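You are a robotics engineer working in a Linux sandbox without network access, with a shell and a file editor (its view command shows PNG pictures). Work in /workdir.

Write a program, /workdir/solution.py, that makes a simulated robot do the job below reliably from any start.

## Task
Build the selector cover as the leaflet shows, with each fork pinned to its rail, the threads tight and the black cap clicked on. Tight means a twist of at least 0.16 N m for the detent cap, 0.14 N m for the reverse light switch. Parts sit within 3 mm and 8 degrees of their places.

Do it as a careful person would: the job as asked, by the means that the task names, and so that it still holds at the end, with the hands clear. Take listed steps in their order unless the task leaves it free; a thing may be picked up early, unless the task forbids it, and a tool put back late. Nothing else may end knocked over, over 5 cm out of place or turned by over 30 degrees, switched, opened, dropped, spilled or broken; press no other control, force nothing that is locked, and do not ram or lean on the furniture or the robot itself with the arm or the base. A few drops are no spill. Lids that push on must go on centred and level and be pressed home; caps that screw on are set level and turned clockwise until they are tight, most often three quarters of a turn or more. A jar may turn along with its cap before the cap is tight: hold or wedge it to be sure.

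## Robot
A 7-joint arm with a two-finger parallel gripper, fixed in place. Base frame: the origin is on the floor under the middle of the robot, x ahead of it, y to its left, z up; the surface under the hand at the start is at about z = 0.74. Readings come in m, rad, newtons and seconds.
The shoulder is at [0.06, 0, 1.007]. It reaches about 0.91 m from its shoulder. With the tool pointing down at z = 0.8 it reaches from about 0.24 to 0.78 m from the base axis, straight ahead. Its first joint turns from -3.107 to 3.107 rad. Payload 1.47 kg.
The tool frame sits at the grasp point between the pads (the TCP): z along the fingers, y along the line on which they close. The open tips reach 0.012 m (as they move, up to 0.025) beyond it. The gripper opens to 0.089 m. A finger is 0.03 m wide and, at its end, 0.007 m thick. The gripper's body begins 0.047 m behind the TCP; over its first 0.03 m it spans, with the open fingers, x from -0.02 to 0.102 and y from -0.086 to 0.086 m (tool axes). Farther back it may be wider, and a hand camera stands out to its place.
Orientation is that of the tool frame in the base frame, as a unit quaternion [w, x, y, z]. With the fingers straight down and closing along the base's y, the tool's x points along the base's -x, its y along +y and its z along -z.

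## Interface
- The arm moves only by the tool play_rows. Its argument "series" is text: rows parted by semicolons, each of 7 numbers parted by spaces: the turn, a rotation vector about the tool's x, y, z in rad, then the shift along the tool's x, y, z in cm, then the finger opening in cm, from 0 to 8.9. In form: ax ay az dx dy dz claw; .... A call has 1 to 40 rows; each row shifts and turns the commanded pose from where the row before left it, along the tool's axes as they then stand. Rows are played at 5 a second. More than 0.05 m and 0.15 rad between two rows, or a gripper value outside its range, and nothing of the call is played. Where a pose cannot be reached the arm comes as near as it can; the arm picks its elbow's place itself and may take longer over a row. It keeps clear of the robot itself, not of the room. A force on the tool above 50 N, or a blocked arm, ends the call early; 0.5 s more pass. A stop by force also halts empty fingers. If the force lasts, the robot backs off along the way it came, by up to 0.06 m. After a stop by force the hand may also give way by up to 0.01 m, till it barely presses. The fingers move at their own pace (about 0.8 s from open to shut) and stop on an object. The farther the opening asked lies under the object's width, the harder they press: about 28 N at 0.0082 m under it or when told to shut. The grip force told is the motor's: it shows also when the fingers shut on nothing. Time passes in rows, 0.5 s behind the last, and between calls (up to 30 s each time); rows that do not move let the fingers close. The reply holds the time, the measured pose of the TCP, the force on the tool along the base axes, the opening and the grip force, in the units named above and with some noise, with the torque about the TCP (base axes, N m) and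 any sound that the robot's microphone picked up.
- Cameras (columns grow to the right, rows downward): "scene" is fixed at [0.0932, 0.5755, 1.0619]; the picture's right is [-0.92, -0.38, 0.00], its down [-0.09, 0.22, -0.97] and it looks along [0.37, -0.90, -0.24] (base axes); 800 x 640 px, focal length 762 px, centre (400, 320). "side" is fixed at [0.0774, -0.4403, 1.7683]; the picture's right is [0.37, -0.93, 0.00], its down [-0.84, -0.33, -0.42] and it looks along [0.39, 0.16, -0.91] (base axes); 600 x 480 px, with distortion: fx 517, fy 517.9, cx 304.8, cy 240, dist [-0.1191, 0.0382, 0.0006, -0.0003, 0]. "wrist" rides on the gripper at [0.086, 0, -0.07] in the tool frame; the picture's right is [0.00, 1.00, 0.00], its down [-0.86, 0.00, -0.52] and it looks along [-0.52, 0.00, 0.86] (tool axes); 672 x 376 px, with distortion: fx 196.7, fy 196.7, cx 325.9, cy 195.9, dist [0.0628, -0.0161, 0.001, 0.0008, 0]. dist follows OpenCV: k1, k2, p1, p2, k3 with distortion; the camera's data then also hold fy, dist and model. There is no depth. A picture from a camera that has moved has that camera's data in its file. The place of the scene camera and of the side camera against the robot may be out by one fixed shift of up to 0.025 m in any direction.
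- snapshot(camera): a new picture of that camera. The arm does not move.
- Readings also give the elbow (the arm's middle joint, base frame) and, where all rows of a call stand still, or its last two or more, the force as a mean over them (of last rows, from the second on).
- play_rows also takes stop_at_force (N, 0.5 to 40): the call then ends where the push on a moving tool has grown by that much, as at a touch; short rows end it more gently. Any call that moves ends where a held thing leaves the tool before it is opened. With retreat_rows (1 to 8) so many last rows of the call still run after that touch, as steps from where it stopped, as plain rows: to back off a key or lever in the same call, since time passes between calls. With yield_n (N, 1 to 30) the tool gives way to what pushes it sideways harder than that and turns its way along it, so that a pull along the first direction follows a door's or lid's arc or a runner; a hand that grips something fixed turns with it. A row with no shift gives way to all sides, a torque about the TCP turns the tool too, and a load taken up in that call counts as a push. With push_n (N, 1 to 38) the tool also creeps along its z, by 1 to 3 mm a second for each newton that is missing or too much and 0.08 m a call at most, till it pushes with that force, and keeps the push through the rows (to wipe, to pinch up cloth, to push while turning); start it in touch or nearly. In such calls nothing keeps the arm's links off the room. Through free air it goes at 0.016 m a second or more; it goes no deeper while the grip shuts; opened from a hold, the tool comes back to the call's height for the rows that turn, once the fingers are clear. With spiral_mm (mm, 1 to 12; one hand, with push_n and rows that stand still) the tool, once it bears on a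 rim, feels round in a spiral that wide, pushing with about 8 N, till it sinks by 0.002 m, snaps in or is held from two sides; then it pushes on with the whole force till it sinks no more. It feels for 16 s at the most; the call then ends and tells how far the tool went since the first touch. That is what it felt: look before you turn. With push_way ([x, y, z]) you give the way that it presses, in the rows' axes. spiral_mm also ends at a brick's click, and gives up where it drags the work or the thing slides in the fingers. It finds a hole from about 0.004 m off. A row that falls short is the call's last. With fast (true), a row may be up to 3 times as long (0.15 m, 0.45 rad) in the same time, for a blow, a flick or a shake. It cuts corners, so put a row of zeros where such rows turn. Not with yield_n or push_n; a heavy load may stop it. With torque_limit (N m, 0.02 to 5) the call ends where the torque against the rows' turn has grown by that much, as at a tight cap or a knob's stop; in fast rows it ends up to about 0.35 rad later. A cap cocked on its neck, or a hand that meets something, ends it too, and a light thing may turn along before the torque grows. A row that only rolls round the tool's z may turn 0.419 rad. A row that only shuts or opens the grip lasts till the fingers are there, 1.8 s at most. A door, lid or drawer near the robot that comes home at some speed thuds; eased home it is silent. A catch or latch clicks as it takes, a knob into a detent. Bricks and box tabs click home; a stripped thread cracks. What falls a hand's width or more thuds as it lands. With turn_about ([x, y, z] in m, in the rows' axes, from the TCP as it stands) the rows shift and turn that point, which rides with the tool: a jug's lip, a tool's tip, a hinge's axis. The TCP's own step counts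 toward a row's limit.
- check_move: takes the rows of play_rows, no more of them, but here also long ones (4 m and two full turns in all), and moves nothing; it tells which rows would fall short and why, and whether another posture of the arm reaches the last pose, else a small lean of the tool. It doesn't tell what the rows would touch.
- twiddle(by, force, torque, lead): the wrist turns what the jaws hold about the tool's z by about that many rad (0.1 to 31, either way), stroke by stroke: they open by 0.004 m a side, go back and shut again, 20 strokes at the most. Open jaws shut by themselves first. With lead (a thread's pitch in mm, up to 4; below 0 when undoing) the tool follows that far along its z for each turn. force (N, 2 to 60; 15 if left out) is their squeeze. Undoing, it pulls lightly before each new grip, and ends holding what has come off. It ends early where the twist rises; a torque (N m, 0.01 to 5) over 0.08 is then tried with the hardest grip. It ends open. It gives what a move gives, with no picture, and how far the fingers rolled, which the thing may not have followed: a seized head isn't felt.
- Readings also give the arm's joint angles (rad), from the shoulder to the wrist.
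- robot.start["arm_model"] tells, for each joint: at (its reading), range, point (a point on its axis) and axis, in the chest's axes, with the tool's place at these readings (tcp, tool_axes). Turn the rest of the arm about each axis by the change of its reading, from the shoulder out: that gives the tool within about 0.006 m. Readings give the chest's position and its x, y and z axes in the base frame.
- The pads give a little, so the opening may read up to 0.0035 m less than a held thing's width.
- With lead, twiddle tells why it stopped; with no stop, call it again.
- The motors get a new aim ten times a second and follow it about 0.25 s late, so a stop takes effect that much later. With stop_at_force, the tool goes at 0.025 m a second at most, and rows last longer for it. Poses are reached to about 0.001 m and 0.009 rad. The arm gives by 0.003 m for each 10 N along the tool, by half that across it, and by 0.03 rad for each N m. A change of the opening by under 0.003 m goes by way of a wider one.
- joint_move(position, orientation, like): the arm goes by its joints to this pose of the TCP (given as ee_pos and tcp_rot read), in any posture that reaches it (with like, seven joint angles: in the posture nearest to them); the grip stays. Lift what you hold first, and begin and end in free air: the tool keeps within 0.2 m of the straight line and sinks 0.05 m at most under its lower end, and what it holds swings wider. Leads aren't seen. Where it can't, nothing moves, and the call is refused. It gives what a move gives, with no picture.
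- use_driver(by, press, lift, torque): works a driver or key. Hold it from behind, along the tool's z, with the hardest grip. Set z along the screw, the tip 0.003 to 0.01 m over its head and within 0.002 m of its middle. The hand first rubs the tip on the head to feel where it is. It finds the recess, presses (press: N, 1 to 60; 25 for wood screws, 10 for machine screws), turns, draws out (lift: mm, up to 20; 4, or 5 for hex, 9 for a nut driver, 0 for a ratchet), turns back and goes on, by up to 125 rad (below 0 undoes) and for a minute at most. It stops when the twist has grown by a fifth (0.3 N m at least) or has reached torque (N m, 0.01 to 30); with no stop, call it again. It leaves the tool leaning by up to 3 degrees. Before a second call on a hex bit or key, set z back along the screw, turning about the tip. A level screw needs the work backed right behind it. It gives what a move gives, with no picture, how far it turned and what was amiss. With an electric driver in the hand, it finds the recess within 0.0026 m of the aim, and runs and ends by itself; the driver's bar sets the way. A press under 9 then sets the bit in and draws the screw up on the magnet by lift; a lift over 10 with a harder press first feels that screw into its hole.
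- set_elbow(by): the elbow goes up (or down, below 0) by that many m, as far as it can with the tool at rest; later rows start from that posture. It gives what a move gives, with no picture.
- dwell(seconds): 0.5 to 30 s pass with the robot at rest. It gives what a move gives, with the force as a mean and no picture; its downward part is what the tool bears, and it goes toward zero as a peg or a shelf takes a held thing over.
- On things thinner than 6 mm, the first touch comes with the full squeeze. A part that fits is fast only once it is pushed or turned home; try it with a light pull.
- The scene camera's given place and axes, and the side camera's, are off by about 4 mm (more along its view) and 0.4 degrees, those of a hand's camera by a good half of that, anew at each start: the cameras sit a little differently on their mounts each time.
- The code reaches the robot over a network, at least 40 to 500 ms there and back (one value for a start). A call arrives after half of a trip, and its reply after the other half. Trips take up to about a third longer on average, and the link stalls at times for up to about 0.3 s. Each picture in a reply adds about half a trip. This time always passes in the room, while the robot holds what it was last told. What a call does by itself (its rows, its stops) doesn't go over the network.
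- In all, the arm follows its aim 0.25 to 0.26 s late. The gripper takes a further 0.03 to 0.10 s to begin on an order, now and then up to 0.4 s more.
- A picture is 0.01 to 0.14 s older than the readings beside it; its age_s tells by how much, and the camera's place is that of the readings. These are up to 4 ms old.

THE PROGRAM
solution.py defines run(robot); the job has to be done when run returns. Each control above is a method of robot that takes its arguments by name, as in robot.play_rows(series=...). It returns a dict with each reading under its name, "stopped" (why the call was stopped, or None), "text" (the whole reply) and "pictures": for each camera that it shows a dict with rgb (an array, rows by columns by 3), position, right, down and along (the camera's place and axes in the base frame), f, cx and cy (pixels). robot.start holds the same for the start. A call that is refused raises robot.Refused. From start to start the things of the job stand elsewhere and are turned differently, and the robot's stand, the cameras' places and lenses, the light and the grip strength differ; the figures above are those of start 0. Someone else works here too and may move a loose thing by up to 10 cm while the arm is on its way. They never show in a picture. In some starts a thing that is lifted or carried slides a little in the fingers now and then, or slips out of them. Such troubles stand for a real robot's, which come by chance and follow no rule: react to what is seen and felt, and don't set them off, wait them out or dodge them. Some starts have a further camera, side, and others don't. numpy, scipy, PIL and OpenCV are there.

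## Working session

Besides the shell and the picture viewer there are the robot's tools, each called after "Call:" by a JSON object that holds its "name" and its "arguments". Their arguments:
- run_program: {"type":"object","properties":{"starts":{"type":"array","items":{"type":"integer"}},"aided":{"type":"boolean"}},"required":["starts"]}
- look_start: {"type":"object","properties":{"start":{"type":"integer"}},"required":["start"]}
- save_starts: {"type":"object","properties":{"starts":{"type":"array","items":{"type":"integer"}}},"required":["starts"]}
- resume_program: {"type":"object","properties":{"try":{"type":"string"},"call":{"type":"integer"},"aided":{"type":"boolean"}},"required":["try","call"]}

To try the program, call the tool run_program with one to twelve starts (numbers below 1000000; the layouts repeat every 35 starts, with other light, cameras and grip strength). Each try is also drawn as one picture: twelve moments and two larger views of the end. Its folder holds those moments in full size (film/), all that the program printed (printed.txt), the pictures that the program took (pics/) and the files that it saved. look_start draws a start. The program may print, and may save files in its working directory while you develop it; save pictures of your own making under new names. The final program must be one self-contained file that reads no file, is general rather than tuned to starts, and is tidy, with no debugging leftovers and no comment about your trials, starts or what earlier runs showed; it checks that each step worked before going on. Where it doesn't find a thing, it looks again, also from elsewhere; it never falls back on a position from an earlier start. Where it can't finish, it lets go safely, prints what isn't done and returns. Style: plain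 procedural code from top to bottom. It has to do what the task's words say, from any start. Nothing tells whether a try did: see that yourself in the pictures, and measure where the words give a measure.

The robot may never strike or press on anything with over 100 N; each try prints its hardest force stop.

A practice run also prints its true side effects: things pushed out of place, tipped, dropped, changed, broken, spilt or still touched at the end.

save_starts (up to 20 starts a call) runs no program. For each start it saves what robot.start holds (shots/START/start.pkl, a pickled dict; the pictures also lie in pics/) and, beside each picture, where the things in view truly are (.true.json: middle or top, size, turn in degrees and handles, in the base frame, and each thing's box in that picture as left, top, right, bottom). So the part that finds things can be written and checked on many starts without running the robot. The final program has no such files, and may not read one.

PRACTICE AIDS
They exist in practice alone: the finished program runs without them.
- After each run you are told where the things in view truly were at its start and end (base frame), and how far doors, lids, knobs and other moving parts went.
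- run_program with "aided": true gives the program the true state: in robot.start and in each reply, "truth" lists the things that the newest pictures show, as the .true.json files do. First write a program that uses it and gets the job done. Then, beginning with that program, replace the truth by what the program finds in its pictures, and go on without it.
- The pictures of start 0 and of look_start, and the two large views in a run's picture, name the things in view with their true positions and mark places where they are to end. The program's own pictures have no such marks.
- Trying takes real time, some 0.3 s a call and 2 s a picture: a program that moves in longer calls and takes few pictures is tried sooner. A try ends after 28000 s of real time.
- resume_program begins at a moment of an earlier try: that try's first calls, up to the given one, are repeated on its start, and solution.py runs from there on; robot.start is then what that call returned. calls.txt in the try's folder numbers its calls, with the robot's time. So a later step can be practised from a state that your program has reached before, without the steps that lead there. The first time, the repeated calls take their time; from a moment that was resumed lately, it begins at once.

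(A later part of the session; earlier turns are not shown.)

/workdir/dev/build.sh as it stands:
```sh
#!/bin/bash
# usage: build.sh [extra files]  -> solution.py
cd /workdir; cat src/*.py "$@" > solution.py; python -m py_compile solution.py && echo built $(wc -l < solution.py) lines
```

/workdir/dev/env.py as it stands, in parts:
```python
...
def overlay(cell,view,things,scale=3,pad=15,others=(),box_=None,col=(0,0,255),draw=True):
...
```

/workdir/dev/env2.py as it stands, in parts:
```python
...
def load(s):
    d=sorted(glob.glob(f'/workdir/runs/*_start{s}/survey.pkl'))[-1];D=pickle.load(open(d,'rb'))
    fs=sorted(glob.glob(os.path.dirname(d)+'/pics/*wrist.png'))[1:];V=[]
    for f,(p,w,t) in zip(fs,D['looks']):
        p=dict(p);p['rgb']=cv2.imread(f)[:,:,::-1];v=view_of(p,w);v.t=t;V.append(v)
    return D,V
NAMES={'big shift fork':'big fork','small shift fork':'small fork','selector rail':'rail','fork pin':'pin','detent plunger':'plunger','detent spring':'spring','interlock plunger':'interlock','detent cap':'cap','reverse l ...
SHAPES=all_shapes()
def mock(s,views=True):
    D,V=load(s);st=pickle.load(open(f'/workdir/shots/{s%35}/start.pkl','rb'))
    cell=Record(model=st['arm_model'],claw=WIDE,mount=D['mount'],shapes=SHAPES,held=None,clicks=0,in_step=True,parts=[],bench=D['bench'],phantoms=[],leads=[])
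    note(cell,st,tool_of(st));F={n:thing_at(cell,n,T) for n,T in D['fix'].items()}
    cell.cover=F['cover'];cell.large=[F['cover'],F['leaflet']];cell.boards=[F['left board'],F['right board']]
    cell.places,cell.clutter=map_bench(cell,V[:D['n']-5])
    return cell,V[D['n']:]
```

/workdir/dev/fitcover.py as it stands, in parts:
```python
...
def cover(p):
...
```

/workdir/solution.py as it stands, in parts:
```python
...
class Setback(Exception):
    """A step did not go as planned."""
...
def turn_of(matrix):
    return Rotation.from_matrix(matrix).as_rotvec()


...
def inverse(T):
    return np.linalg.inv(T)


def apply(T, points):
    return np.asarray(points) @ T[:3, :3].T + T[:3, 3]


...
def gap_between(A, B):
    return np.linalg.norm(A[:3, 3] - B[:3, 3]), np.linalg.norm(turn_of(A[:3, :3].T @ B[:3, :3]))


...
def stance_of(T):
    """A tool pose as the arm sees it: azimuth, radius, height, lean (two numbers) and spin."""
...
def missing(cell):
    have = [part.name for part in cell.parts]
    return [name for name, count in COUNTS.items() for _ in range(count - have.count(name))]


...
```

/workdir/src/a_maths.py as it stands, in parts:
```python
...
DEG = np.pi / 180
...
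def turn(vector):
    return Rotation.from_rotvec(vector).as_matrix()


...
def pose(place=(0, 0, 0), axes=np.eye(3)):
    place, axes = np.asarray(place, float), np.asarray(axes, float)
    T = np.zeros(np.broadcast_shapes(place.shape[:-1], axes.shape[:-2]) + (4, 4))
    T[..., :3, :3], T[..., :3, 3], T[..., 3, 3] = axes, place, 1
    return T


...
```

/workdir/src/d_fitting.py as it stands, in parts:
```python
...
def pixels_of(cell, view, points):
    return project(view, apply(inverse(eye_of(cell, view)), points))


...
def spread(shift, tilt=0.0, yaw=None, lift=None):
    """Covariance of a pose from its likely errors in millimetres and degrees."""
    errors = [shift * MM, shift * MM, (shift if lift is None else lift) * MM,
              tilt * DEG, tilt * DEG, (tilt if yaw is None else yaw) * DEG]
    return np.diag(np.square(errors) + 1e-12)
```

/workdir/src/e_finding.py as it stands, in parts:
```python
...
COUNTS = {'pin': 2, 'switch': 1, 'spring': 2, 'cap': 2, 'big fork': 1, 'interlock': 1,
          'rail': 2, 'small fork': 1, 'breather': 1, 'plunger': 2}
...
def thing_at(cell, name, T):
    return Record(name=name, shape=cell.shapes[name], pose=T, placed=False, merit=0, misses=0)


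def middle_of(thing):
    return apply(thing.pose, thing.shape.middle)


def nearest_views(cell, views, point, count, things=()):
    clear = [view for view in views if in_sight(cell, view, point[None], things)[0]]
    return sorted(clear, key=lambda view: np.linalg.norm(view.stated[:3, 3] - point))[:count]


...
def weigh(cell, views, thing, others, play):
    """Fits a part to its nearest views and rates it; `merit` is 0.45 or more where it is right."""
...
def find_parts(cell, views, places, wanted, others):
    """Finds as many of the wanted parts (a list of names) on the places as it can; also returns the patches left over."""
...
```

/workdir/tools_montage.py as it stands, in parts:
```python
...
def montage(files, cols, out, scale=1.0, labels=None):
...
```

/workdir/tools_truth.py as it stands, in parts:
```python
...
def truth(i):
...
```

```bash
cd /workdir; cat src/k_*.py; cat dev/env.py dev/env2.py dev/s1.py dev/t2.py dev/sh.py
```

```text
# ---------------------------------------------------------------- the rails

RAIL_OUT, RAIL_IN = -0.134, -0.073


def clear_corridor(cell, seat):
    """Sets aside the loose parts that stand in the way of a rail."""
    point = apply(seat, -0.09 * Y)
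    refresh(cell, close_views(cell, point * [1, 1, 0] + (TABLE + 0.015) * Z, 3, 0.18), point, 0.13)
    for _ in range(8):
        for part in [part for part in cell.parts if not part.placed]:
            x, y, z = apply(inverse(seat) @ part.pose, part.shape.edges[:, 0]).T
            if np.any((z > -0.014) & (y > -0.17) & (y < 0) & (abs(x) < np.where(y > -0.13, 0.03, 0.016))):
                break
        else:
            return
        part = closely_seen(cell, part.name, middle_of(part))
        if part:
            start = station(cell, part, [part.pose])
            plan = min((transfer(start, spare) for spare in spare_stations(cell, part)), key=lambda plan: plan.cost, default=None)
            if not plan or np.isinf(plan.cost):
                raise Setback(f'the {part.name} cannot be taken out of the way of the rail')
            pick_up(cell, part, plan)
            set_down(cell, plan)


def slide_in(cell, step, plan):
    """Feeds the held rail through the front post and well into its fork."""
    local, way = inverse(cell.cover.pose) @ plan.goal, cell.cover.pose[:3, 1]
    reach(cell, shifted(line_up(cell, local), 0.003 * Z))
    T = sight(cell, local)
    move(cell, line(cell.aim, T))
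    settle(cell, T)
    for offset in search_offsets(Z, cell.cover.pose[:3, 0]):
        gone = (cell.tool[:3, 3] - T[:3, 3]) @ way
        move(cell, line(cell.aim, shifted(cell.aim, offset)))
        if not feel(cell, (RAIL_IN - RAIL_OUT - gone) * way, 6, 0.0015) or (cell.tool[:3, 3] - T[:3, 3]) @ way > 0.05:
            return let_go(cell)
        gone = (cell.tool[:3, 3] - T[:3, 3]) @ way
        move(cell, line(cell.aim, shifted(T, (gone - 0.004) * way)))
    move(cell, line(cell.aim, T, 0.004))
    raise Setback('the rail does not go through its fork')


def roll_of(part, seat):
    """How far a rail is rolled from having its pin hole upright."""
    hole = seat[:3, :3].T @ part.pose[:3, 2]
    return wrap(2 * np.arctan2(hole[0], hole[2])) / 2


def home_rail(cell, step, part, seat):
    """Turns a rail that sticks in the cover till its pin hole stands upright, then pushes it home."""
    roll, out = roll_of(part, seat), -(inverse(seat) @ part.pose)[1, 3]
    square = seat @ pose(-out * Y)
    if abs(roll) > 18 * DEG:
        poses = [square @ pose(0 * Y, turn(angle * Y)) for angle in (roll, roll - np.clip(roll, -45 * DEG, 45 * DEG))]
        shaft = station(cell, part, poses, grips=cell.grips['rail'][:1])
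        plan = transfer(shaft, shaft)
        if np.isinf(plan.cost):
            raise Setback('there is no room to turn the rail')
        part.pose = poses[0]
        take(cell, part, plan.hold, plan.width)
        part.pose = poses[1]
        move(cell, spaced(lambda f: turned(cell.aim, f * turn_of(poses[1][:3, :3] @ poses[0][:3, :3].T), seat[:3, 3]), 0.01, 0.08))
    elif abs(roll) > 4 * DEG and not hasattr(part, 'squared'):
        head = station(cell, part, [square], grips=cell.grips['rail'][-1:])
        plan = transfer(head, head)
        if np.isinf(plan.cost):
            raise Setback('there is no room to square the rail')
        part.pose = square
        take(cell, part, plan.hold, plan.width)
        part.squared = True
    elif out > 0.0012:
        poke(cell, part, apply(square, [0, -0.046, -0.004]), (out + 0.012) * seat[:3, 1], 6)
        part.pose = seat @ pose(0 * Y, turn(roll * Y))
        return False
    else:
        return True
    set_claw(cell, plan.width + PLAY)
    withdraw(cell)
    return False


# ---------------------------------------------------------------- the threads

PITCH = 0.0015


def stroke_of(cell, part, low):
    """The longest clockwise stroke for which there is room, down to the pose `low`: first hold, width and angle."""
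    grip = cell.grips[part.name][0]
    leans = [0, 1, 23, 2, 22]
    few = Record(**vars(grip) | dict(holds=grip.holds[leans][:, [0, 2, 3]]))
    poses = [part.pose, low]
    costs, holds, _ = turn_costs(cell, charts_with(cell, part, poses), poses, few, 24)
    step, options = 24 // grip.turns, []
    for lean, depth in np.ndindex(costs.shape[1:]):
        for first in range(0, 24, step):
            run = costs[(first - np.arange(24)) % 24, lean, depth]
            length = min(np.argmin(np.append(np.isfinite(run), False)) - 1, 21) // step * step
            if length > 1:
                options.append((run[:length + 1].mean() + 20 / length + 3 * (lean > 0) - 0.3 * depth, first, lean, depth, length))
    if not options:
        raise Setback(f'there is no room to turn the {part.name}')
    _, first, lean, depth, length = min(options)
    return holds[first, lean, depth], grip.width, length * 15 * DEG


def twist(cell, axis, angle, sink, row, **options):
    """Turns the tool clockwise about an upright axis, sinking as it goes; returns the angle reached and any stop."""
    before, start = cell.reply['joint angles'][6], cell.tool
    stop = play(cell, spaced(lambda f: shifted(turned(cell.aim, -f * angle * Z, axis), -f * sink * Z), 0.02, row), **options)
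    reached, rolled = -turn_of(cell.tool[:3, :3] @ start[:3, :3].T)[2], cell.reply['joint angles'][6] - before
    return reached + 2 * np.pi * round((rolled - reached) / (2 * np.pi)), stop


def mean_twist(cell, axis):
    """The torque that the tool bears about an upright axis, as a mean of several readings."""
    torques = []
    for _ in range(8):
        reply = cell.robot.dwell(seconds=0.5)
        torques.append(reply['wrist_torque'][2] + np.cross(cell.tool[:3, 3] - axis, reply['force'])[2])
    return np.mean(torques)


def screw_down(cell, step, part, seat):
    """Runs a threaded part down stroke by stroke, then tightens it and measures the twist."""
    high = (inverse(seat) @ part.pose)[2, 3]
    if hasattr(part, 'twist') and part.twist > step.twist and high < 0.0012:
        return True
    yaw = pose(0 * Z, turn(bearing(part.pose[:3, 0]) * Z))
    low, axis = pose(seat[:3, 3]) @ yaw, seat[:3, 3]
    part.pose = shifted(low, high * Z)
    hold, width, angle = stroke_of(cell, part, low)
    take(cell, part, hold, width)
    for _ in range(int(30 / angle) + 2):
        sink = min(PITCH * angle / (2 * np.pi), max(high, 0))
        reached, stop = twist(cell, axis, angle, sink + 0.0003, 0.14, torque_limit=0.09)
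        high -= sink * reached / angle
        if stop and angle - reached > 0.5:
            break
        set_claw(cell, width + PLAY)
        back = np.pi / 3 * np.ceil(reached / (np.pi / 3) - 0.1) if part.name == 'switch' else reached
        twist(cell, axis, -min(back, angle), 0, 0.42, fast=True)
        settle(cell, shifted(low, max(high, 0) * Z) @ hold)
        shut_on(cell, part, width)
    twist(cell, axis, 0.5, 0, 0.04, torque_limit=step.limit)
    borne = mean_twist(cell, axis)
    set_claw(cell, width + PLAY)
    part.twist = borne - mean_twist(cell, axis)
    part.pose = shifted(turned(low, -reached * Z, axis), max(high, 0) * Z)
    withdraw(cell)
    return False


# ---------------------------------------------------------------- the other seats

def press_home(cell, step, part, seat):
    """Presses a part down that has not sunk to its seat, or that has yet to click."""
    high = (inverse(seat) @ part.pose)[2, 3]
    if high < 0.0013 and (part.name != 'breather' or cell.clicks):
        return True
    if not step.press:
        part.placed = False
        raise Setback(f'the {part.name} does not lie in its seat')
    top = apply(seat, (high + part.shape.corners[:, 2].max() + 0.006) * Z)
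    poke(cell, part, top, -(high + 0.015) * Z, step.press)
    return False


# ---------------------------------------------------------------- the job

def step_of(name, place, depth, **details):
    """A step: the part, its seat in the cover's frame, and how deep it goes in (mm).

    `slack` is how far short of the seat the fingers may let go, `leeway` how far short it may stop, and
    `thread` how far it stands over its seat before it is screwed down.
    """
    axes = turn(np.pi / 2 * Y) if name == 'interlock' else np.eye(3)
    usual = dict(slack=0, leeway=0.0015, thread=0, press=0, enter=lower_in, finish=press_home)
    return Record(name=name, seat=pose(np.array(place) * MM, axes), depth=depth * MM, **usual | details)


def leaflet_steps():
    sides = (-34, 34)
    return [step_of('big fork', (-34, -11, 27.6), 4), step_of('small fork', (34, -11, 27.6), 4),
            *[step_of('rail', (x, -62, 40), 0, enter=slide_in, finish=home_rail) for x in sides],
            *[step_of('pin', (x, -21, 28.2), 24, slack=0.012, leeway=0.004, press=12) for x in sides],
            step_of('interlock', (-27, -53, 39.7), 20),
            *[step_of('plunger', (x, 50, 44.5), 18, slack=0.008, leeway=0.004, press=5) for x in sides],
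            *[step_of('spring', (x, 50, 72.3), 11, slack=0.005, leeway=0.003, press=3) for x in sides],
            *[step_of('cap', (x, 50, 54), 30, thread=0.005, twist=0.16, limit=0.3, finish=screw_down) for x in sides],
            step_of('switch', (-90, -38, 20), 6, thread=0.004, twist=0.14, limit=0.15, finish=screw_down),
            step_of('breather', (90, -38, 26.7), 9, leeway=0.004, press=22)]


def goals_of(cell, step, part):
    """The stations at which a step's part can be handed over to the cover."""
    seat = cell.cover.pose @ shifted(step.seat, step.thread * Z)
    if step.name == 'rail':
        return [station(cell, part, [seat @ pose(RAIL_OUT * Y), seat @ pose(RAIL_IN * Y)])]
    ends = [seat] + [seat @ turned(pose(), np.pi * X, part.shape.middle)] * (step.name in ('spring', 'interlock'))
    return [station(cell, part, [T], step.slack) for T in ends]


def bring(cell, step):
    """Moves a step's part into the cover and returns it, or to a spare place on its way there."""
    if step.name == 'rail':
        clear_corridor(cell, cell.cover.pose @ step.seat)
    part = locate(cell, step.name)
    goals = goals_of(cell, step, part)
    plan = next_move(cell, part, goals)
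    if np.isinf(plan.cost):
        part.misses += 1
        raise Setback(f'there is no way to grip the {step.name}')
    pick_up(cell, part, plan)
    if not any(plan.end is goal for goal in goals):
        return set_down(cell, plan)
    step.enter(cell, step, plan)
    part.placed = True
    if (inverse(cell.cover.pose @ step.seat) @ part.pose)[2, 2] < 0:
        part.pose = part.pose @ turned(pose(), np.pi * (Y if step.name == 'rail' else X), part.shape.middle)
    return part


def inspect(cell, step, part):
    """Finds how a part that was put in stands in the cover; a setback if it is not in line with its seat."""
    views = close_views(cell, middle_of(part), 2)
    if not track_cover(cell, views):
        cell.cover.lost = True
        raise Setback('the cover is not where it was')
    seat, others = cell.cover.pose @ step.seat, cell.large + [other for other in cell.parts if other is not part]
    if step.name == 'rail':
        starts = [part.pose @ pose(y * Y, turn(roll * Y)) for y in (0, -0.004) for roll in (0, np.pi / 2)]
    else:
        starts = [pose(seat[:3, 3] + high * Z, part.pose[:3, :3]) for high in np.arange(0, part.pose[2, 3] - seat[2, 3] + 0.004, 0.0025)]
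    guesses = [thing_at(cell, part.name, T) for T in [part.pose] + starts]
    supports = [fit(cell, views, guess, spread(1.5, 3), others, reaches=(3, 2, 1.5, 1.5)) for guess in guesses]
    part.pose = guesses[np.argmax(supports)].pose
    off = inverse(seat) @ part.pose
    axis = 1 if step.name == 'rail' else 2
    aside = apply(off, part.shape.middle) - part.shape.middle
    if max(supports) < 0.4 or np.linalg.norm(np.delete(aside, axis)) > 0.0025 or off[axis, axis] < np.cos(7 * DEG):
        part.placed = False
        raise Setback(f'the {part.name} is not in line with its seat')
    return seat


def carry_out(cell, step):
    """Works at one step of the leaflet till it is seen to be done."""
    part, setbacks = None, 0
    for _ in range(24):
        try:
            if setbacks and not cell.ready:
                recover(cell)
            cell.ready = True
            if not (part and part.placed):
                part = bring(cell, step)
            if part and step.finish(cell, step, part, inspect(cell, step, part)):
                return
        except Setback as setback:
            print(f'{step.name}: {setback}')
            setbacks, cell.ready = setbacks + 1, False
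            if setbacks > 7:
                break
    raise Setback(f'the {step.name} could not be fitted')


def connect(robot):
    cell = Record(robot=robot, model=robot.start['arm_model'], shapes=all_shapes(), mount=np.eye(4), claw=WIDE, in_step=True,
                  held=None, clicks=0, ready=True, parts=[], leads=[], boards=[], large=[], clutter=np.uint16(0))
    cell.grips = {name: grips_of(cell, name) for name in COUNTS}
    note(cell, robot.start, tool_of(robot.start))
    return cell


def run(robot):
    cell, steps = connect(robot), leaflet_steps()
    try:
        find_fixtures(cell)
        survey(cell)
        while steps:
            carry_out(cell, steps[0])
            steps.pop(0)
    except Setback as setback:
        print(f'Stopped: {setback}. Not done: {", ".join(step.name for step in steps)}.')
    play(cell, line(cell.aim, shifted(cell.aim, 0.05 * Z)))
import sys,glob,json,pickle,time,os
sys.path.insert(0,'/workdir');sys.path.insert(0,'/workdir/dev')
for _f in sorted(glob.glob('/workdir/src/*.py')): exec(compile(open(_f).read(),_f,'exec'))
np.set_printoptions(precision=4,suppress=True,linewidth=200)
from tools_montage import montage
from tools_truth import truth
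import cam as _cam
def pkview(path,opening=0.0887):
    r=pickle.load(open(path,'rb')); return view_of(list(r['pictures'].values())[0],opening)
def fview(path,opening=0.0887): return view_of(_cam.load(path),opening)
def survey(s):
    d=pickle.load(open(f'/workdir/runs/008_start{s}/survey.pkl','rb'))
    fs=sorted(glob.glob(f'/workdir/runs/008_start{s}/pics/*wrist.png'))[1:]
    out=[]
    for f,(tag,p,_,_,claw) in zip(fs,d['views']):
        p=dict(p);p['rgb']=cv2.imread(f)[:,:,::-1];v=view_of(p,0.0887);v.tag=tag;out.append(v)
    return out
def overlay(cell,view,things,scale=3,pad=15,others=(),box_=None,col=(0,0,255),draw=True):
    px=np.vstack([pixels_of(cell,view,apply(t.pose,t.shape.corners)) for t in things])
    h,w=view.rgb.shape[:2]
    x0,y0=np.clip(px.min(0)-pad,0,[w-2,h-2]).astype(int);x1,y1=np.clip(px.max(0)+pad,[x0+2,y0+2],[w,h]).astype(int)
    if box_: x0,y0,x1,y1=box_
    im=cv2.resize(np.ascontiguousarray(view.rgb[y0:y1,x0:x1,::-1]),None,fx=scale,fy=scale,interpolation=cv2.INTER_CUBIC)
    for t in things if draw else []:
        idx=seen_edges(cell,view,t,[o for o in list(things)+list(others) if o is not t])
        if not len(idx): continue
        p=pixels_of(cell,view,apply(t.pose,t.shape.edges[idx,0]))
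        for u in ((p-[x0,y0]+0.5)*scale-0.5).round().astype(int):
            if 0<=u[0]<im.shape[1] and 0<=u[1]<im.shape[0]: im[u[1]:u[1]+1+(scale>3),u[0]:u[0]+1+(scale>3)]=col
    return im
def flat(x,y,yaw,z=0.74): return pose([x,y,z],turn(yaw*Z))
def mounts(): return pickle.load(open('/workdir/tmp/mounts.pkl','rb'))
exec(open('/workdir/dev/env.py').read())
def load(s):
    d=sorted(glob.glob(f'/workdir/runs/*_start{s}/survey.pkl'))[-1];D=pickle.load(open(d,'rb'))
    fs=sorted(glob.glob(os.path.dirname(d)+'/pics/*wrist.png'))[1:];V=[]
    for f,(p,w,t) in zip(fs,D['looks']):
        p=dict(p);p['rgb']=cv2.imread(f)[:,:,::-1];v=view_of(p,w);v.t=t;V.append(v)
    return D,V
NAMES={'big shift fork':'big fork','small shift fork':'small fork','selector rail':'rail','fork pin':'pin','detent plunger':'plunger','detent spring':'spring','interlock plunger':'interlock','detent cap':'cap','reverse light switch':'switch','breather cap':'breather','selector cover':'cover'}
SHAPES=all_shapes()
def mock(s,views=True):
    D,V=load(s);st=pickle.load(open(f'/workdir/shots/{s%35}/start.pkl','rb'))
    cell=Record(model=st['arm_model'],claw=WIDE,mount=D['mount'],shapes=SHAPES,held=None,clicks=0,in_step=True,parts=[],bench=D['bench'],phantoms=[],leads=[])
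    note(cell,st,tool_of(st));F={n:thing_at(cell,n,T) for n,T in D['fix'].items()}
    cell.cover=F['cover'];cell.large=[F['cover'],F['leaflet']];cell.boards=[F['left board'],F['right board']]
    cell.places,cell.clutter=map_bench(cell,V[:D['n']-5])
    return cell,V[D['n']:]

import pickle,time,resource,traceback
np.set_printoptions(precision=2,suppress=True,linewidth=200)
def L(*a):
    with open('log.txt','a') as f: print(*a,file=f)
import warnings
warnings.showwarning=lambda m,*a,**k:L('WARN',m,''.join(traceback.format_stack()[-6:-2]))
def connect(robot):
    cell=Record(robot=robot,model=robot.start['arm_model'],claw=WIDE,mount=np.eye(4),shapes=all_shapes(),held=None,clicks=0,in_step=True,
        parts=[],boards=[],large=[],clutter=np.uint16(0))
    note(cell,robot.start,tool_of(robot.start));return cell
LOOKS=[]
_look=look
def look(cell):
    r=cell.robot.snapshot(camera='wrist');p=r['pictures']['wrist'];LOOKS.append(({k:v for k,v in p.items() if k!='rgb'},cell.reply['grip_width'],cell.reply['t']))
    return view_of(p,cell.reply['grip_width'])
_play=play
def play(cell,poses,**o):
    s=_play(cell,poses,**o)
    if s: L('STOP',s,cell.reply['t'],stance_of(cell.tool))
    return s
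_route=route
def route(cell,chart,goal):
    try: return _route(cell,chart,goal)
    except Setback: L('NOROUTE',stance_of(cell.aim),stance_of(goal));raise
def find_loose(cell,views,places): return []
def run(robot):
    cell=connect(robot)
    try:
        find_fixtures(cell);n=len(LOOKS);L('fixtures',cell.reply['t'],n,time.process_time(),cell.mount[:3,3]*1000)
        survey(cell);L('survey',cell.reply['t'],len(LOOKS),time.process_time(),resource.getrusage(0).ru_maxrss/1e3)
        pickle.dump(dict(looks=LOOKS,n=n,mount=cell.mount,fix={t.name:t.pose for t in cell.large+cell.boards},bench=cell.bench),open('survey.pkl','wb'))
    except Exception: L(traceback.format_exc());pickle.dump(dict(looks=LOOKS),open('survey.pkl','wb'))
exec(open('/workdir/dev/env.py').read())
NAMES={'big shift fork':'big fork','small shift fork':'small fork','selector rail':'rail','fork pin':'pin','detent plunger':'plunger','detent spring':'spring','interlock plunger':'interlock','detent cap':'cap','reverse light switch':'switch','breather cap':'breather','selector cover':'cover'}
M=mounts();S=all_shapes();FX=pickle.load(open('/workdir/tmp/fix.pkl','rb'))
ims=[];lab=[]
for s in map(int,sys.argv[1:]):
    cell=Record(mount=M[s][0],shapes=S);V=[v for v in survey(s) if v.tag=='low'];t0=time.time()
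    F={n:thing_at(cell,n,T) for n,T in FX[s].items()}
    cell.large=[F['cover'],F['leaflet']];cell.boards=[F['left board'],F['right board']]
    t1=time.time()
    big=[F['cover'],F['leaflet']]
    cell.bench=find_bench(cell,survey(s)[:6]);n0=(inverse(cell.boards[1].pose)@cell.bench)[1,3].round(3);g,cl=map_bench(cell,survey(s)[:6]+V)
    t2=time.time();T=truth(s);msg=[];P0=g
    found=find_parts(cell,V,g,[n for n,c in COUNTS.items() for _ in range(c)],big)
    for t in T:
        name=NAMES[t['name']]
        if name=='cover': continue
        c=[(np.linalg.norm(middle_of(th)-t['centre']),th) for th in found if th.name==name]
        d,th=min(c,key=lambda x:x[0]) if c else (1,None)
        tilt=np.arccos(th.pose[2,2])/DEG if th else 0
        ok=d<(0.005 if name=='rail' else 0.003) and (abs(tilt-t['tilt'])<(25 if name=='spring' else 10) or name=='interlock' or (name=='spring' and tilt>160) or (name=='rail' and abs(180-tilt-t['tilt'])<10))
        if ok: continue
        R=turn(t['yaw']*DEG*Z)@(turn(np.pi/2*Y) if name=='interlock' else np.eye(3));u=thing_at(cell,name,pose(np.array(t['centre'])-R@S[name].middle,R));weigh(cell,V,u,big,spread(3,12))
        near=nearest_views(cell,V,np.array(t['centre']),4,big)
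        msg.append('\n    %s tilt %d/%d d %.0f m %.2f | true m %.2f odd %.0f views %s'%(name,t['tilt'],tilt,d*1000,th.merit if th else 0,u.merit,np.linalg.norm((P0-t['centre'])[:,:2],axis=1).min()*1000,[round(float(np.linalg.norm(v.stated[:3,3]-t['centre'])),2) for v in near]))
        for v in near[:3]:
            px=pixels_of(cell,v,np.array(t['centre']));x,y=np.clip(px-45,0,[672-90,376-90]).astype(int)
            ims.append(overlay(cell,v,[th if d<0.03 else u],2,box_=(x,y,x+90,y+90),draw=d<0.03));lab.append('%d %s'%(s,name))
    print(s,n0,'t %.1f %.1f %.1f'%(t1-t0,t2-t1,time.time()-t2),''.join(msg),flush=True)
montage(ims,9,'/workdir/tmp/m%s.png'%sys.argv[1],labels=lab)
import sys,glob,cv2,numpy as np
sys.path.insert(0,'/workdir')
from tools_montage import montage
run=sys.argv[1];ims=[];lab=[]
run=sorted(glob.glob('/workdir/runs/%s*'%run))[-1] if run!='last' else sorted(glob.glob('/workdir/runs/*'))[-1]
for a in sys.argv[2:]:
    f=glob.glob(f'{run}/pics/{int(a):03d}_*.png')[0];im=cv2.imread(f)
    if 'wrist' in f: im=cv2.resize(im[20:376,150:500],None,fx=1.25,fy=1.25,interpolation=cv2.INTER_CUBIC)
    else: im=cv2.resize(im,None,fx=0.55,fy=0.55,interpolation=cv2.INTER_AREA)
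    ims.append(im);lab.append(a)
montage(ims,3,'/workdir/tmp/a.png',labels=lab)
```

```bash
cd /workdir; cat > dev/t5.py <<'EOF'
exec(open('/workdir/dev/env2.py').read())
ims=[];lab=[];os.makedirs('/workdir/tmp/found',exist_ok=True)
for s in map(int,sys.argv[1:]):
    cell,V=mock(s);t2=time.time();T=truth(s%35);msg=[];big=cell.large
    found,patches=find_parts(cell,V,cell.places,[n for n,c in COUNTS.items() for _ in range(c)],big)
    t3=time.time()
    pickle.dump([(f.name,f.pose,f.merit) for f in found],open(f'/workdir/tmp/found/{s}.pkl','wb'))
    for t in T:
        name=NAMES.get(t['name'])
        if name in(None,'cover'): continue
        c=[(np.linalg.norm(middle_of(th)-t['centre']),th) for th in found if th.name==name]
        d,th=min(c,key=lambda x:x[0]) if c else (1,None)
        tilt=np.arccos(th.pose[2,2])/DEG if th else 0
        ok=d<(0.005 if name=='rail' else 0.003) and (abs(tilt-t['tilt'])<(25 if name=='spring' else 10) or name=='interlock' or (name=='spring' and tilt>160) or (name=='rail' and abs(180-tilt-t['tilt'])<10))
        if ok: continue
        R=turn(t['yaw']*DEG*Z)@(turn(np.pi/2*Y) if name=='interlock' else np.eye(3));u=thing_at(cell,name,pose(np.array(t['centre'])-R@SHAPES[name].middle,R));weigh(cell,V,u,big,spread(3,12))
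        near=nearest_views(cell,V,np.array(t['centre']),4,big)
        msg.append('\n    %s tilt %d/%d d %.0f m %.2f | true m %.2f'%(name,t['tilt'],tilt,d*1000,th.merit if th else 0,u.merit))
        for v in near[:2]:
            px=pixels_of(cell,v,np.array(t['centre']));x,y=np.clip(px-45,0,[672-90,376-90]).astype(int)
            ims.append(overlay(cell,v,[th if d<0.03 else u],2,box_=(x,y,x+90,y+90),draw=d<0.03));lab.append('%d %s'%(s,name))
    print(s,len(V),'t %.1f'%(t3-t2),'left',len(patches),''.join(msg),flush=True)
if ims: montage(ims,8,'/workdir/tmp/m%s.png'%sys.argv[1],labels=lab)
EOF
export OMP_NUM_THREADS=1 OPENBLAS_NUM_THREADS=1
(python dev/t5.py 0 1 2 3 4 5 6 7 8 9 10 > tmp/o1.txt 2>&1 &); python dev/t5.py 11 12 13 14 15 16 17 18 19 20 > tmp/o2.txt 2>&1; sleep 30; cat tmp/o1.txt tmp/o2.txt
```

```text
Still running in the background as job /tmp/bash_jobs.1000/b5dfdc835de0 (pid 5281).
```

```bash
cd /workdir; cat tmp/o1.txt tmp/o2.txt; uptime; free -m
```

```text
0 24 t 33.5 left 101 
1 25 t 38.6 left 113 
2 21 t 33.1 left 114 
3 23 t 35.4 left 103 
4 21 t 26.9 left 118 
5 22 t 34.0 left 168 
6 27 t 50.9 left 143 
7 28 t 33.5 left 138 
8 29 t 37.9 left 110 
9 25 t 62.0 left 111 
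    rail tilt 6/92 d 1 m 0.49 | true m 0.55
    interlock tilt 0/80 d 4 m 0.38 | true m 0.53
10 26 t 53.3 left 109 
    spring tilt 0/14 d 709 m 0.57 | true m 0.31
11 24 t 71.2 left 107 
    breather tilt 0/10 d 2 m 0.52 | true m 0.51
12 21 t 55.8 left 149 
13 25 t 55.0 left 106 
    big fork tilt 64/0 d 1000 m 0.00 | true m 0.17
    small fork tilt 0/0 d 1000 m 0.00 | true m 0.22
14 25 t 61.0 left 127 
    spring tilt 0/1 d 256 m 0.57 | true m 0.46
15 25 t 66.1 left 110 
    breather tilt 35/17 d 5 m 0.42 | true m 0.37
16 29 t 74.7 left 127 
    cap tilt 91/0 d 348 m 0.50 | true m 0.19
    switch tilt 0/0 d 1000 m 0.00 | true m 0.20
17 25 t 82.6 left 138 
18 26 t 37.4 left 97 
19 24 t 47.0 left 119 
    rail tilt 6/3 d 655 m 0.43 | true m 0.43
 22:31:05 up  5:04,  0 users,  load average: 1.11, 1.58, 1.26
               total        used        free      shared  buff/cache   available
Mem:            3984         617        3054          13         539        3367
Swap:              0           0           0
```

```bash
cd /workdir; sleep 20; tail -3 tmp/o2.txt; python - <<'EOF'
import cv2,numpy as np
a=cv2.imread('tmp/m0.png');b=cv2.imread('tmp/m11.png')
print(a.shape,b.shape)
w=max(a.shape[1],b.shape[1])
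f=lambda x:np.pad(x,((0,0),(0,w-x.shape[1]),(0,0)))
cv2.imwrite('tmp/a.png',np.vstack([f(a),f(b)]))
EOF
```

```text
    rail tilt 6/3 d 655 m 0.43 | true m 0.43
20 26 t 50.3 left 157 
    rail tilt 6/178 d 730 m 0.56 | true m 0.53
(180, 1440, 3) (540, 1440, 3)
```

View /workdir/tmp/a.png

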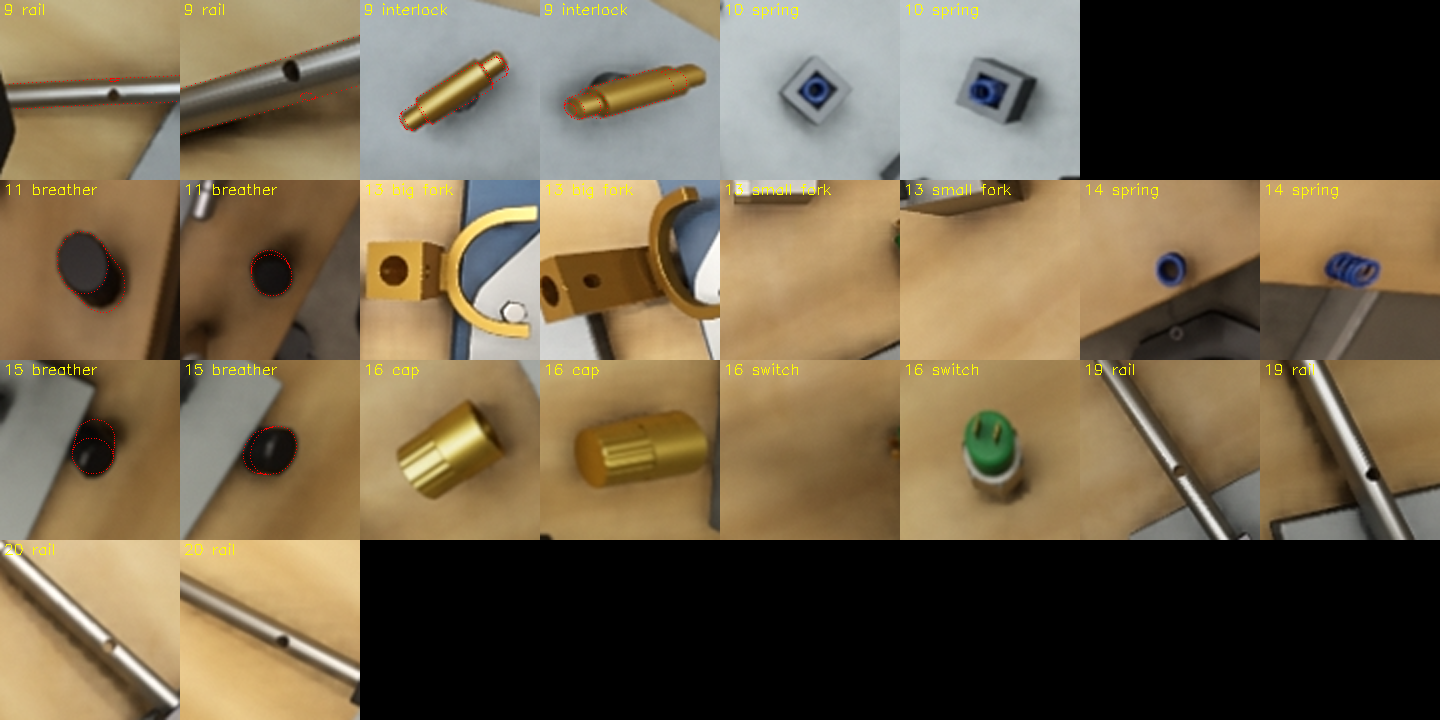

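```bash
cd /workdir; cat > dev/w.py <<'EOF'

# ---- dev wrapper (logging, state saving, resume)
import pickle,time,resource,traceback,os,warnings,builtins
np.set_printoptions(precision=2,suppress=True,linewidth=200)
G=Record(calls=0,pics=0,cell=None,depth=0,truth=None,looks=[])
def L(*a):
    t=G.cell.reply['t'] if G.cell else 0
    with open('log.txt','a') as f: builtins.print('%4d p%-3d %5.0f %4.0f'%(G.calls,G.pics,t,time.process_time()),' '*G.depth,*a,file=f)
warnings.showwarning=lambda m,*a,**k:L('WARN',m,''.join(traceback.format_stack()[-6:-2]))
def print(*a):
    L('PRINT',*a)
    if 'Stopped' in str(a[0]): builtins.print(*a)
class Spy:
    def __init__(s,r): s.r=r;s.start=r.start;s.Refused=r.Refused
    def __getattr__(s,n):
        f=getattr(s.r,n)
        def g(**k):
            G.calls+=1
            try: r=f(**k)
            except s.Refused as e: L('REFUSED',n,str(e)[:200]);raise
            if n=='snapshot':
                G.pics+=1;p=r['pictures']['wrist'];G.looks.append(({k:v for k,v in p.items() if k!='rgb'},G.cell.reply['grip_width'],G.cell.reply['t']))
                if 'truth' in r: G.truth=r['truth']
            h=[l for l in r['text'].splitlines() if 'heard' in l or 'left the' in l]
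            if h: L('HEARD',h)
            return r
        return g
def P(T): return '%s r%s'%(T[:3,3]*1000,turn_of(T[:3,:3])/DEG)
def PW(T): return '%s tilt %.0f'%((T[:3,3]*1000).round(0),np.arccos(np.clip(T[2,2],-1,1))/DEG)
def show(v):
    if isinstance(v,Record):
        if hasattr(v,'seat'): return 'step:'+v.name
        if hasattr(v,'shape'): return '<%s %s m%.2f>'%(v.name,PW(v.pose),v.merit)
        if hasattr(v,'hold'): return '<plan c%.1f lift %.1f hold %s>'%(v.cost,v.lift*1000,P(inverse(v.hold)))
        return ''
    if isinstance(v,np.ndarray): return PW(v) if v.shape==(4,4) else str(v*1000) if v.shape==(3,) else ''
    if isinstance(v,float): return '%.4f'%v
    if isinstance(v,tuple): return '('+', '.join(map(show,v))+')'
    return str(v) if isinstance(v,(str,int,bool,np.bool_)) else ''
def spy(name,post=None,quiet=False):
    f=globals()[name]
    def g(*a,**k):
        if not quiet: L(name,*[s for s in map(show,a[1:]) if s])
        G.depth+=1
        try: r=f(*a,**k)
        finally: G.depth-=1
        m=post(r,*a) if post else show(r)
        if m: L(name,'->',m)
        return r
    globals()[name]=g
def offs(cell,step,part): return P(inverse(cell.cover.pose@step.seat)@part.pose)
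for n in 'locate pick_up set_down put_aside lower_in slide_in poke recover clear_corridor home_rail screw_down press_home refind_cover'.split(): spy(n)
spy('next_move',quiet=True);spy('stroke_of',lambda r,*a:'%s %.0f deg'%(P(inverse(r[0])),r[2]/DEG),True)
spy('twist',lambda r,c,*a:'%.2f %s tq %s F %s z %.1f w %.1f gf %.0f'%(r[0],(r[1] or '')[:30],c.reply['wrist_torque'][2],c.reply['force'],c.tool[2,3]*1000,c.reply['grip_width']*1000,c.reply['gripper_force']) if a[1]>0 else '',True)
spy('mean_twist',lambda r,*a:'%.3f'%r,True)
spy('survey',lambda r,c,*a:'missing %s leads %d mem %d'%(missing(c),len(c.leads),resource.getrusage(0).ru_maxrss/1e3))
spy('find_fixtures',lambda r,c:'mount %s cover %s'%(c.mount[:3,3]*1000,P(c.cover.pose)))
spy('inspect',lambda r,c,s,p:offs(c,s,p),True)
spy('shut_on',lambda r,c,p,*a:'w %.1f f %.0f F %s'%(c.reply['grip_width']*1000,c.reply['gripper_force'],c.reply['force']) if G.depth<1 or not hasattr(p,'placed') or not p.placed else '',True)
spy('feel',lambda r,c,*a:'%s tool %s F %s'%(r,apply(inverse(c.cover.pose),c.tool[:3,3])*1000,np.array(c.reply['force'])@c.cover.pose[:3,:3]),True)
_mh=measure_held
def measure_held(cell,view):
    a=cell.held.in_hand;_mh(cell,view);b=cell.held.in_hand
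    L('held d',(apply(b,cell.held.shape.middle)-apply(a,cell.held.shape.middle))*1000,turn_of(b[:3,:3]@a[:3,:3].T)/DEG)
_mc=move_cover
def move_cover(cell,T):
    d,a=gap_between(T,cell.cover.pose)
    if d>0.0005 or a>0.4*DEG: L('cover moved',P(inverse(cell.cover.pose)@T))
    _mc(cell,T)
_play=play
def play(cell,poses,**o):
    s=_play(cell,poses,**o)
    if s and not('torque_limit' in o): L('STOP',s[:60],'F',cell.reply['force'],'left %.1f'%(gap_between(cell.tool,poses[-1])[0]*1000))
    return s
_route=route
def route(cell,chart,goal):
    try: return _route(cell,chart,goal)
    except Setback: L('NOROUTE',stance_of(cell.aim),stance_of(goal));raise
def dump(cell,name,**k):
    d={a:b for a,b in vars(cell).items() if a not in('robot','shapes','grips','places')}
    class Pk(pickle.Pickler):
        def persistent_id(s,o):
            for n,sh in cell.shapes.items():
                if o is sh: return n
    import gzip
    with gzip.open(name,'wb',1) as f: Pk(f).dump(dict(cell=d,places=np.float32(cell.places),calls=G.calls,pics=G.pics,**k))
def undump(cell,name):
    import gzip
    class Un(pickle.Unpickler):
        def persistent_load(s,n): return cell.shapes[n]
    D=Un(gzip.open(name)).load();vars(cell).update(D['cell']);cell.places=np.float64(D['places']);return D
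_connect=connect
def connect(robot):
    G.cell=cell=_connect(Spy(robot))
    if RESUME:
        D=undump(cell,RESUME);G.calls,G.pics=D['calls'],D['pics']
        globals()['leaflet_steps']=lambda f=leaflet_steps:f()[D['done']:]
        G.done=D['done'];globals()['find_fixtures']=lambda c:None;sv=survey
        def once(c,*a): globals()['survey']=sv
        globals()['survey']=once
    return cell
G.done=0
_co=carry_out
def carry_out(cell,step):
    if G.done==0 and not RESUME: pickle.dump(dict(looks=G.looks,mount=cell.mount,fix={t.name:t.pose for t in cell.large+cell.boards},bench=cell.bench),open('survey0.pkl','wb'))
    dump(cell,'state%d.gz'%G.done,done=G.done);L('=== STEP',G.done,step.name)
    if G.done>=STOP_AT: raise Setback('dev stop')
    _co(cell,step);G.done+=1
_run=run
def run(robot):
    try: _run(robot)
    except Exception: L(traceback.format_exc());builtins.print('CRASH')
    pickle.dump(G.looks,open('looks.pkl','wb'));L('END mem',resource.getrusage(0).ru_maxrss/1e3)
EOF
cat > dev/b.sh <<'EOF'
#!/bin/bash
# usage: b.sh [STOP_AT] [RUN_DIR_PREFIX STEP]  -> solution.py with the dev wrapper; prints the call to resume from
cd /workdir; R=None
if [ -n "$2" ]; then d=$(ls -d runs/$2* | tail -1); R="'/workdir/$d/state$3.gz'"; echo $d; grep "=== STEP $3 " $d/log.txt; fi
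echo "STOP_AT=${1:-99};RESUME=$R" > tmp/cfg.py
bash dev/build.sh tmp/cfg.py dev/w.py
EOF
bash dev/b.sh; head -20 runs/018_start18/calls.txt | cut -c1-150; ls runs/018_start18 runs/018_start18/pics | head -20
```

```text
built 1967 lines
1 2.6 s play_rows
2 6.5 s play_rows
3 6.7 s snapshot
4 11.9 s play_rows
5 12.2 s snapshot
6 14.8 s play_rows
7 15.1 s snapshot
8 17.6 s play_rows
9 17.9 s snapshot
10 20.6 s play_rows
11 20.8 s snapshot
12 34.4 s joint_move
13 39.5 s play_rows
14 39.7 s snapshot
15 43.5 s play_rows
16 43.7 s snapshot
17 45.6 s joint_move
18 48.4 s play_rows
19 48.6 s snapshot
20 50.8 s play_rows
runs/018_start18:
calls.txt
film
film.png
log.txt
pics
printed.txt
solution.py
survey.pkl

runs/018_start18/pics:
000_scene.json
000_scene.png
000_side.json
000_side.png
000_wrist.json
000_wrist.png
004_wrist.json
004_wrist.png
007_wrist.json
```

```bash
cd /workdir; sed -i "s/'%4d p%-3d %5.0f %4.0f'%(G.calls,G.pics,t,time.process_time())/'%d %.0f %.0f'%(G.calls,t,time.process_time())/" dev/w.py; bash dev/b.sh 7
```

```text
built 1967 lines
```

Call:
{"name": "run_program", "arguments": {"starts": [1,18]}}

```text
start 1: the program ran to its end; ended at 616 s after 411 calls; force stops 0; side effects: none; picture: runs/019_start1/film.png
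truly, at the start (base frame, m): selector cover middle [0.517, 0.172, 0.771], turned 54.0 degrees; big shift fork middle [0.453, 0.385, 0.781], turned 123.0 degrees; selector rail middle [0.355, 0.527, 0.754], turned 122.0 degrees; fork pin middle [0.343, 0.097, 0.757], turned -63.0 degrees; detent plunger middle [0.186, 0.306, 0.759], turned -151.0 degrees; detent spring middle [0.339, 0.397, 0.758], turned -124.0 degrees; small shift fork middle [0.643, 0.296, 0.768], turned 41.0 degrees; selector rail middle [0.716, -0.106, 0.757], turned -115.0 degrees; fork pin middle [0.859, 0.039, 0.757], turned -54.0 degrees; detent plunger middle [0.583, 0.05, 0.759], turned -131.0 degrees; detent spring middle [0.637, -0.134, 0.748], turned 26.0 degrees; interlock plunger middle [0.225, 0.253, 0.747], turned 108.0 degrees; detent cap middle [0.158, 0.433, 0.759], turned -150.0 degrees; detent cap middle [0.504, -0.015, 0.759], turned -55.0 degrees; reverse light switch middle [0.803, 0.141, 0.76], turned -114.0 degrees; breather cap middle [0.832, 0.085, 0.747], turned 103.0 degrees
truly, at the end (base frame, m): selector cover middle [0.517, 0.172, 0.771], turned 54.0 degrees; big shift fork middle [0.505, 0.138, 0.799], turned 54.0 degrees; selector rail middle [0.586, 0.163, 0.78], turned 53.0 degrees; fork pin middle [0.343, 0.097, 0.757], turned -63.0 degrees; detent plunger middle [0.186, 0.306, 0.759], turned -151.0 degrees; detent spring middle [0.339, 0.397, 0.758], turned -124.0 degrees; small shift fork middle [0.546, 0.193, 0.797], turned 54.0 degrees; selector rail middle [0.505, 0.139, 0.78], turned 54.0 degrees; fork pin middle [0.859, 0.039, 0.757], turned -54.0 degrees; detent plunger middle [0.32, 0.349, 0.769], turned -118.0 degrees; detent spring middle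 [0.637, -0.134, 0.748], turned 26.0 degrees; interlock plunger middle [0.225, 0.253, 0.747], turned 108.0 degrees; detent cap middle [0.158, 0.433, 0.759], turned -150.0 degrees; detent cap middle [0.504, -0.015, 0.759], turned -55.0 degrees; reverse light switch middle [0.803, 0.141, 0.76], turned -114.0 degrees; breather cap middle [0.832, 0.085, 0.747], turned 103.0 degrees
Stopped: the rail could not be fitted. Not done: rail, pin, pin, interlock, plunger, plunger, spring, spring, cap, cap, switch, breather.

start 18: the program ran to its end; ended at 946 s after 606 calls; force stops 0; side effects: none; picture: runs/019_start18/film.png
truly, at the start (base frame, m): selector cover middle [0.567, 0.28, 0.771], turned -108.0 degrees; big shift fork middle [0.531, 0.457, 0.781], turned 16.0 degrees; selector rail middle [0.394, 0.312, 0.748], turned -27.0 degrees; fork pin middle [0.281, 0.439, 0.757], turned -91.0 degrees; detent plunger middle [0.433, 0.706, 0.759], turned -130.0 degrees; detent spring middle [0.456, 0.601, 0.758], turned -5.0 degrees; small shift fork middle [0.598, -0.02, 0.768], turned -140.0 degrees; selector rail middle [0.395, -0.099, 0.756], turned 15.0 degrees; fork pin middle [0.299, -0.006, 0.757], turned 9.0 degrees; detent plunger middle [0.313, 0.191, 0.759], turned 20.0 degrees; detent spring middle [0.31, 0.113, 0.748], turned -120.0 degrees; interlock plunger middle [0.264, 0.289, 0.747], turned -68.0 degrees; detent cap middle [0.415, 0.492, 0.769], turned 52.0 degrees; detent cap middle [0.464, -0.036, 0.769], turned 167.0 degrees; reverse light switch middle [0.276, 0.069, 0.76], turned 23.0 degrees; breather cap middle [0.42, 0.148, 0.747], turned -164.0 degrees
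truly, at the end (base frame, m): selector cover middle [0.567, 0.28, 0.771], turned -108.0 degrees; big shift fork middle [0.567, 0.316, 0.799], turned -108.0 degrees; selector rail middle [0.533, 0.326, 0.78], turned -107.0 degrees; fork pin middle [0.281, 0.439, 0.757], turned -91.0 degrees; detent plunger middle [0.433, 0.706, 0.759], turned -130.0 degrees; detent spring middle [0.456, 0.601, 0.758], turned -5.0 degrees; small shift fork middle [0.546, 0.251, 0.796], turned -108.0 degrees; selector rail middle [0.608, 0.033, 0.748], turned 153.0 degrees; fork pin middle [0.299, -0.006, 0.757], turned 9.0 degrees; detent plunger middle [0.313, 0.191, 0.759], turned 20.0 degrees; detent spring middle [0.31, 0.113, 0.748], turned -120.0 degrees; interlock plunger middle [0.264, 0.289, 0.747], turned -68.0 degrees; detent cap middle [0.415, 0.492, 0.769], turned 52.0 degrees; detent cap middle [0.464, -0.036, 0.769], turned 167.0 degrees; reverse light switch middle [0.276, 0.069, 0.76], turned 23.0 degrees; breather cap middle [0.42, 0.148, 0.747], turned -164.0 degrees
Stopped: the rail could not be fitted. Not done: rail, rail, pin, pin, interlock, plunger, plunger, spring, spring, cap, cap, switch, breather.
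```

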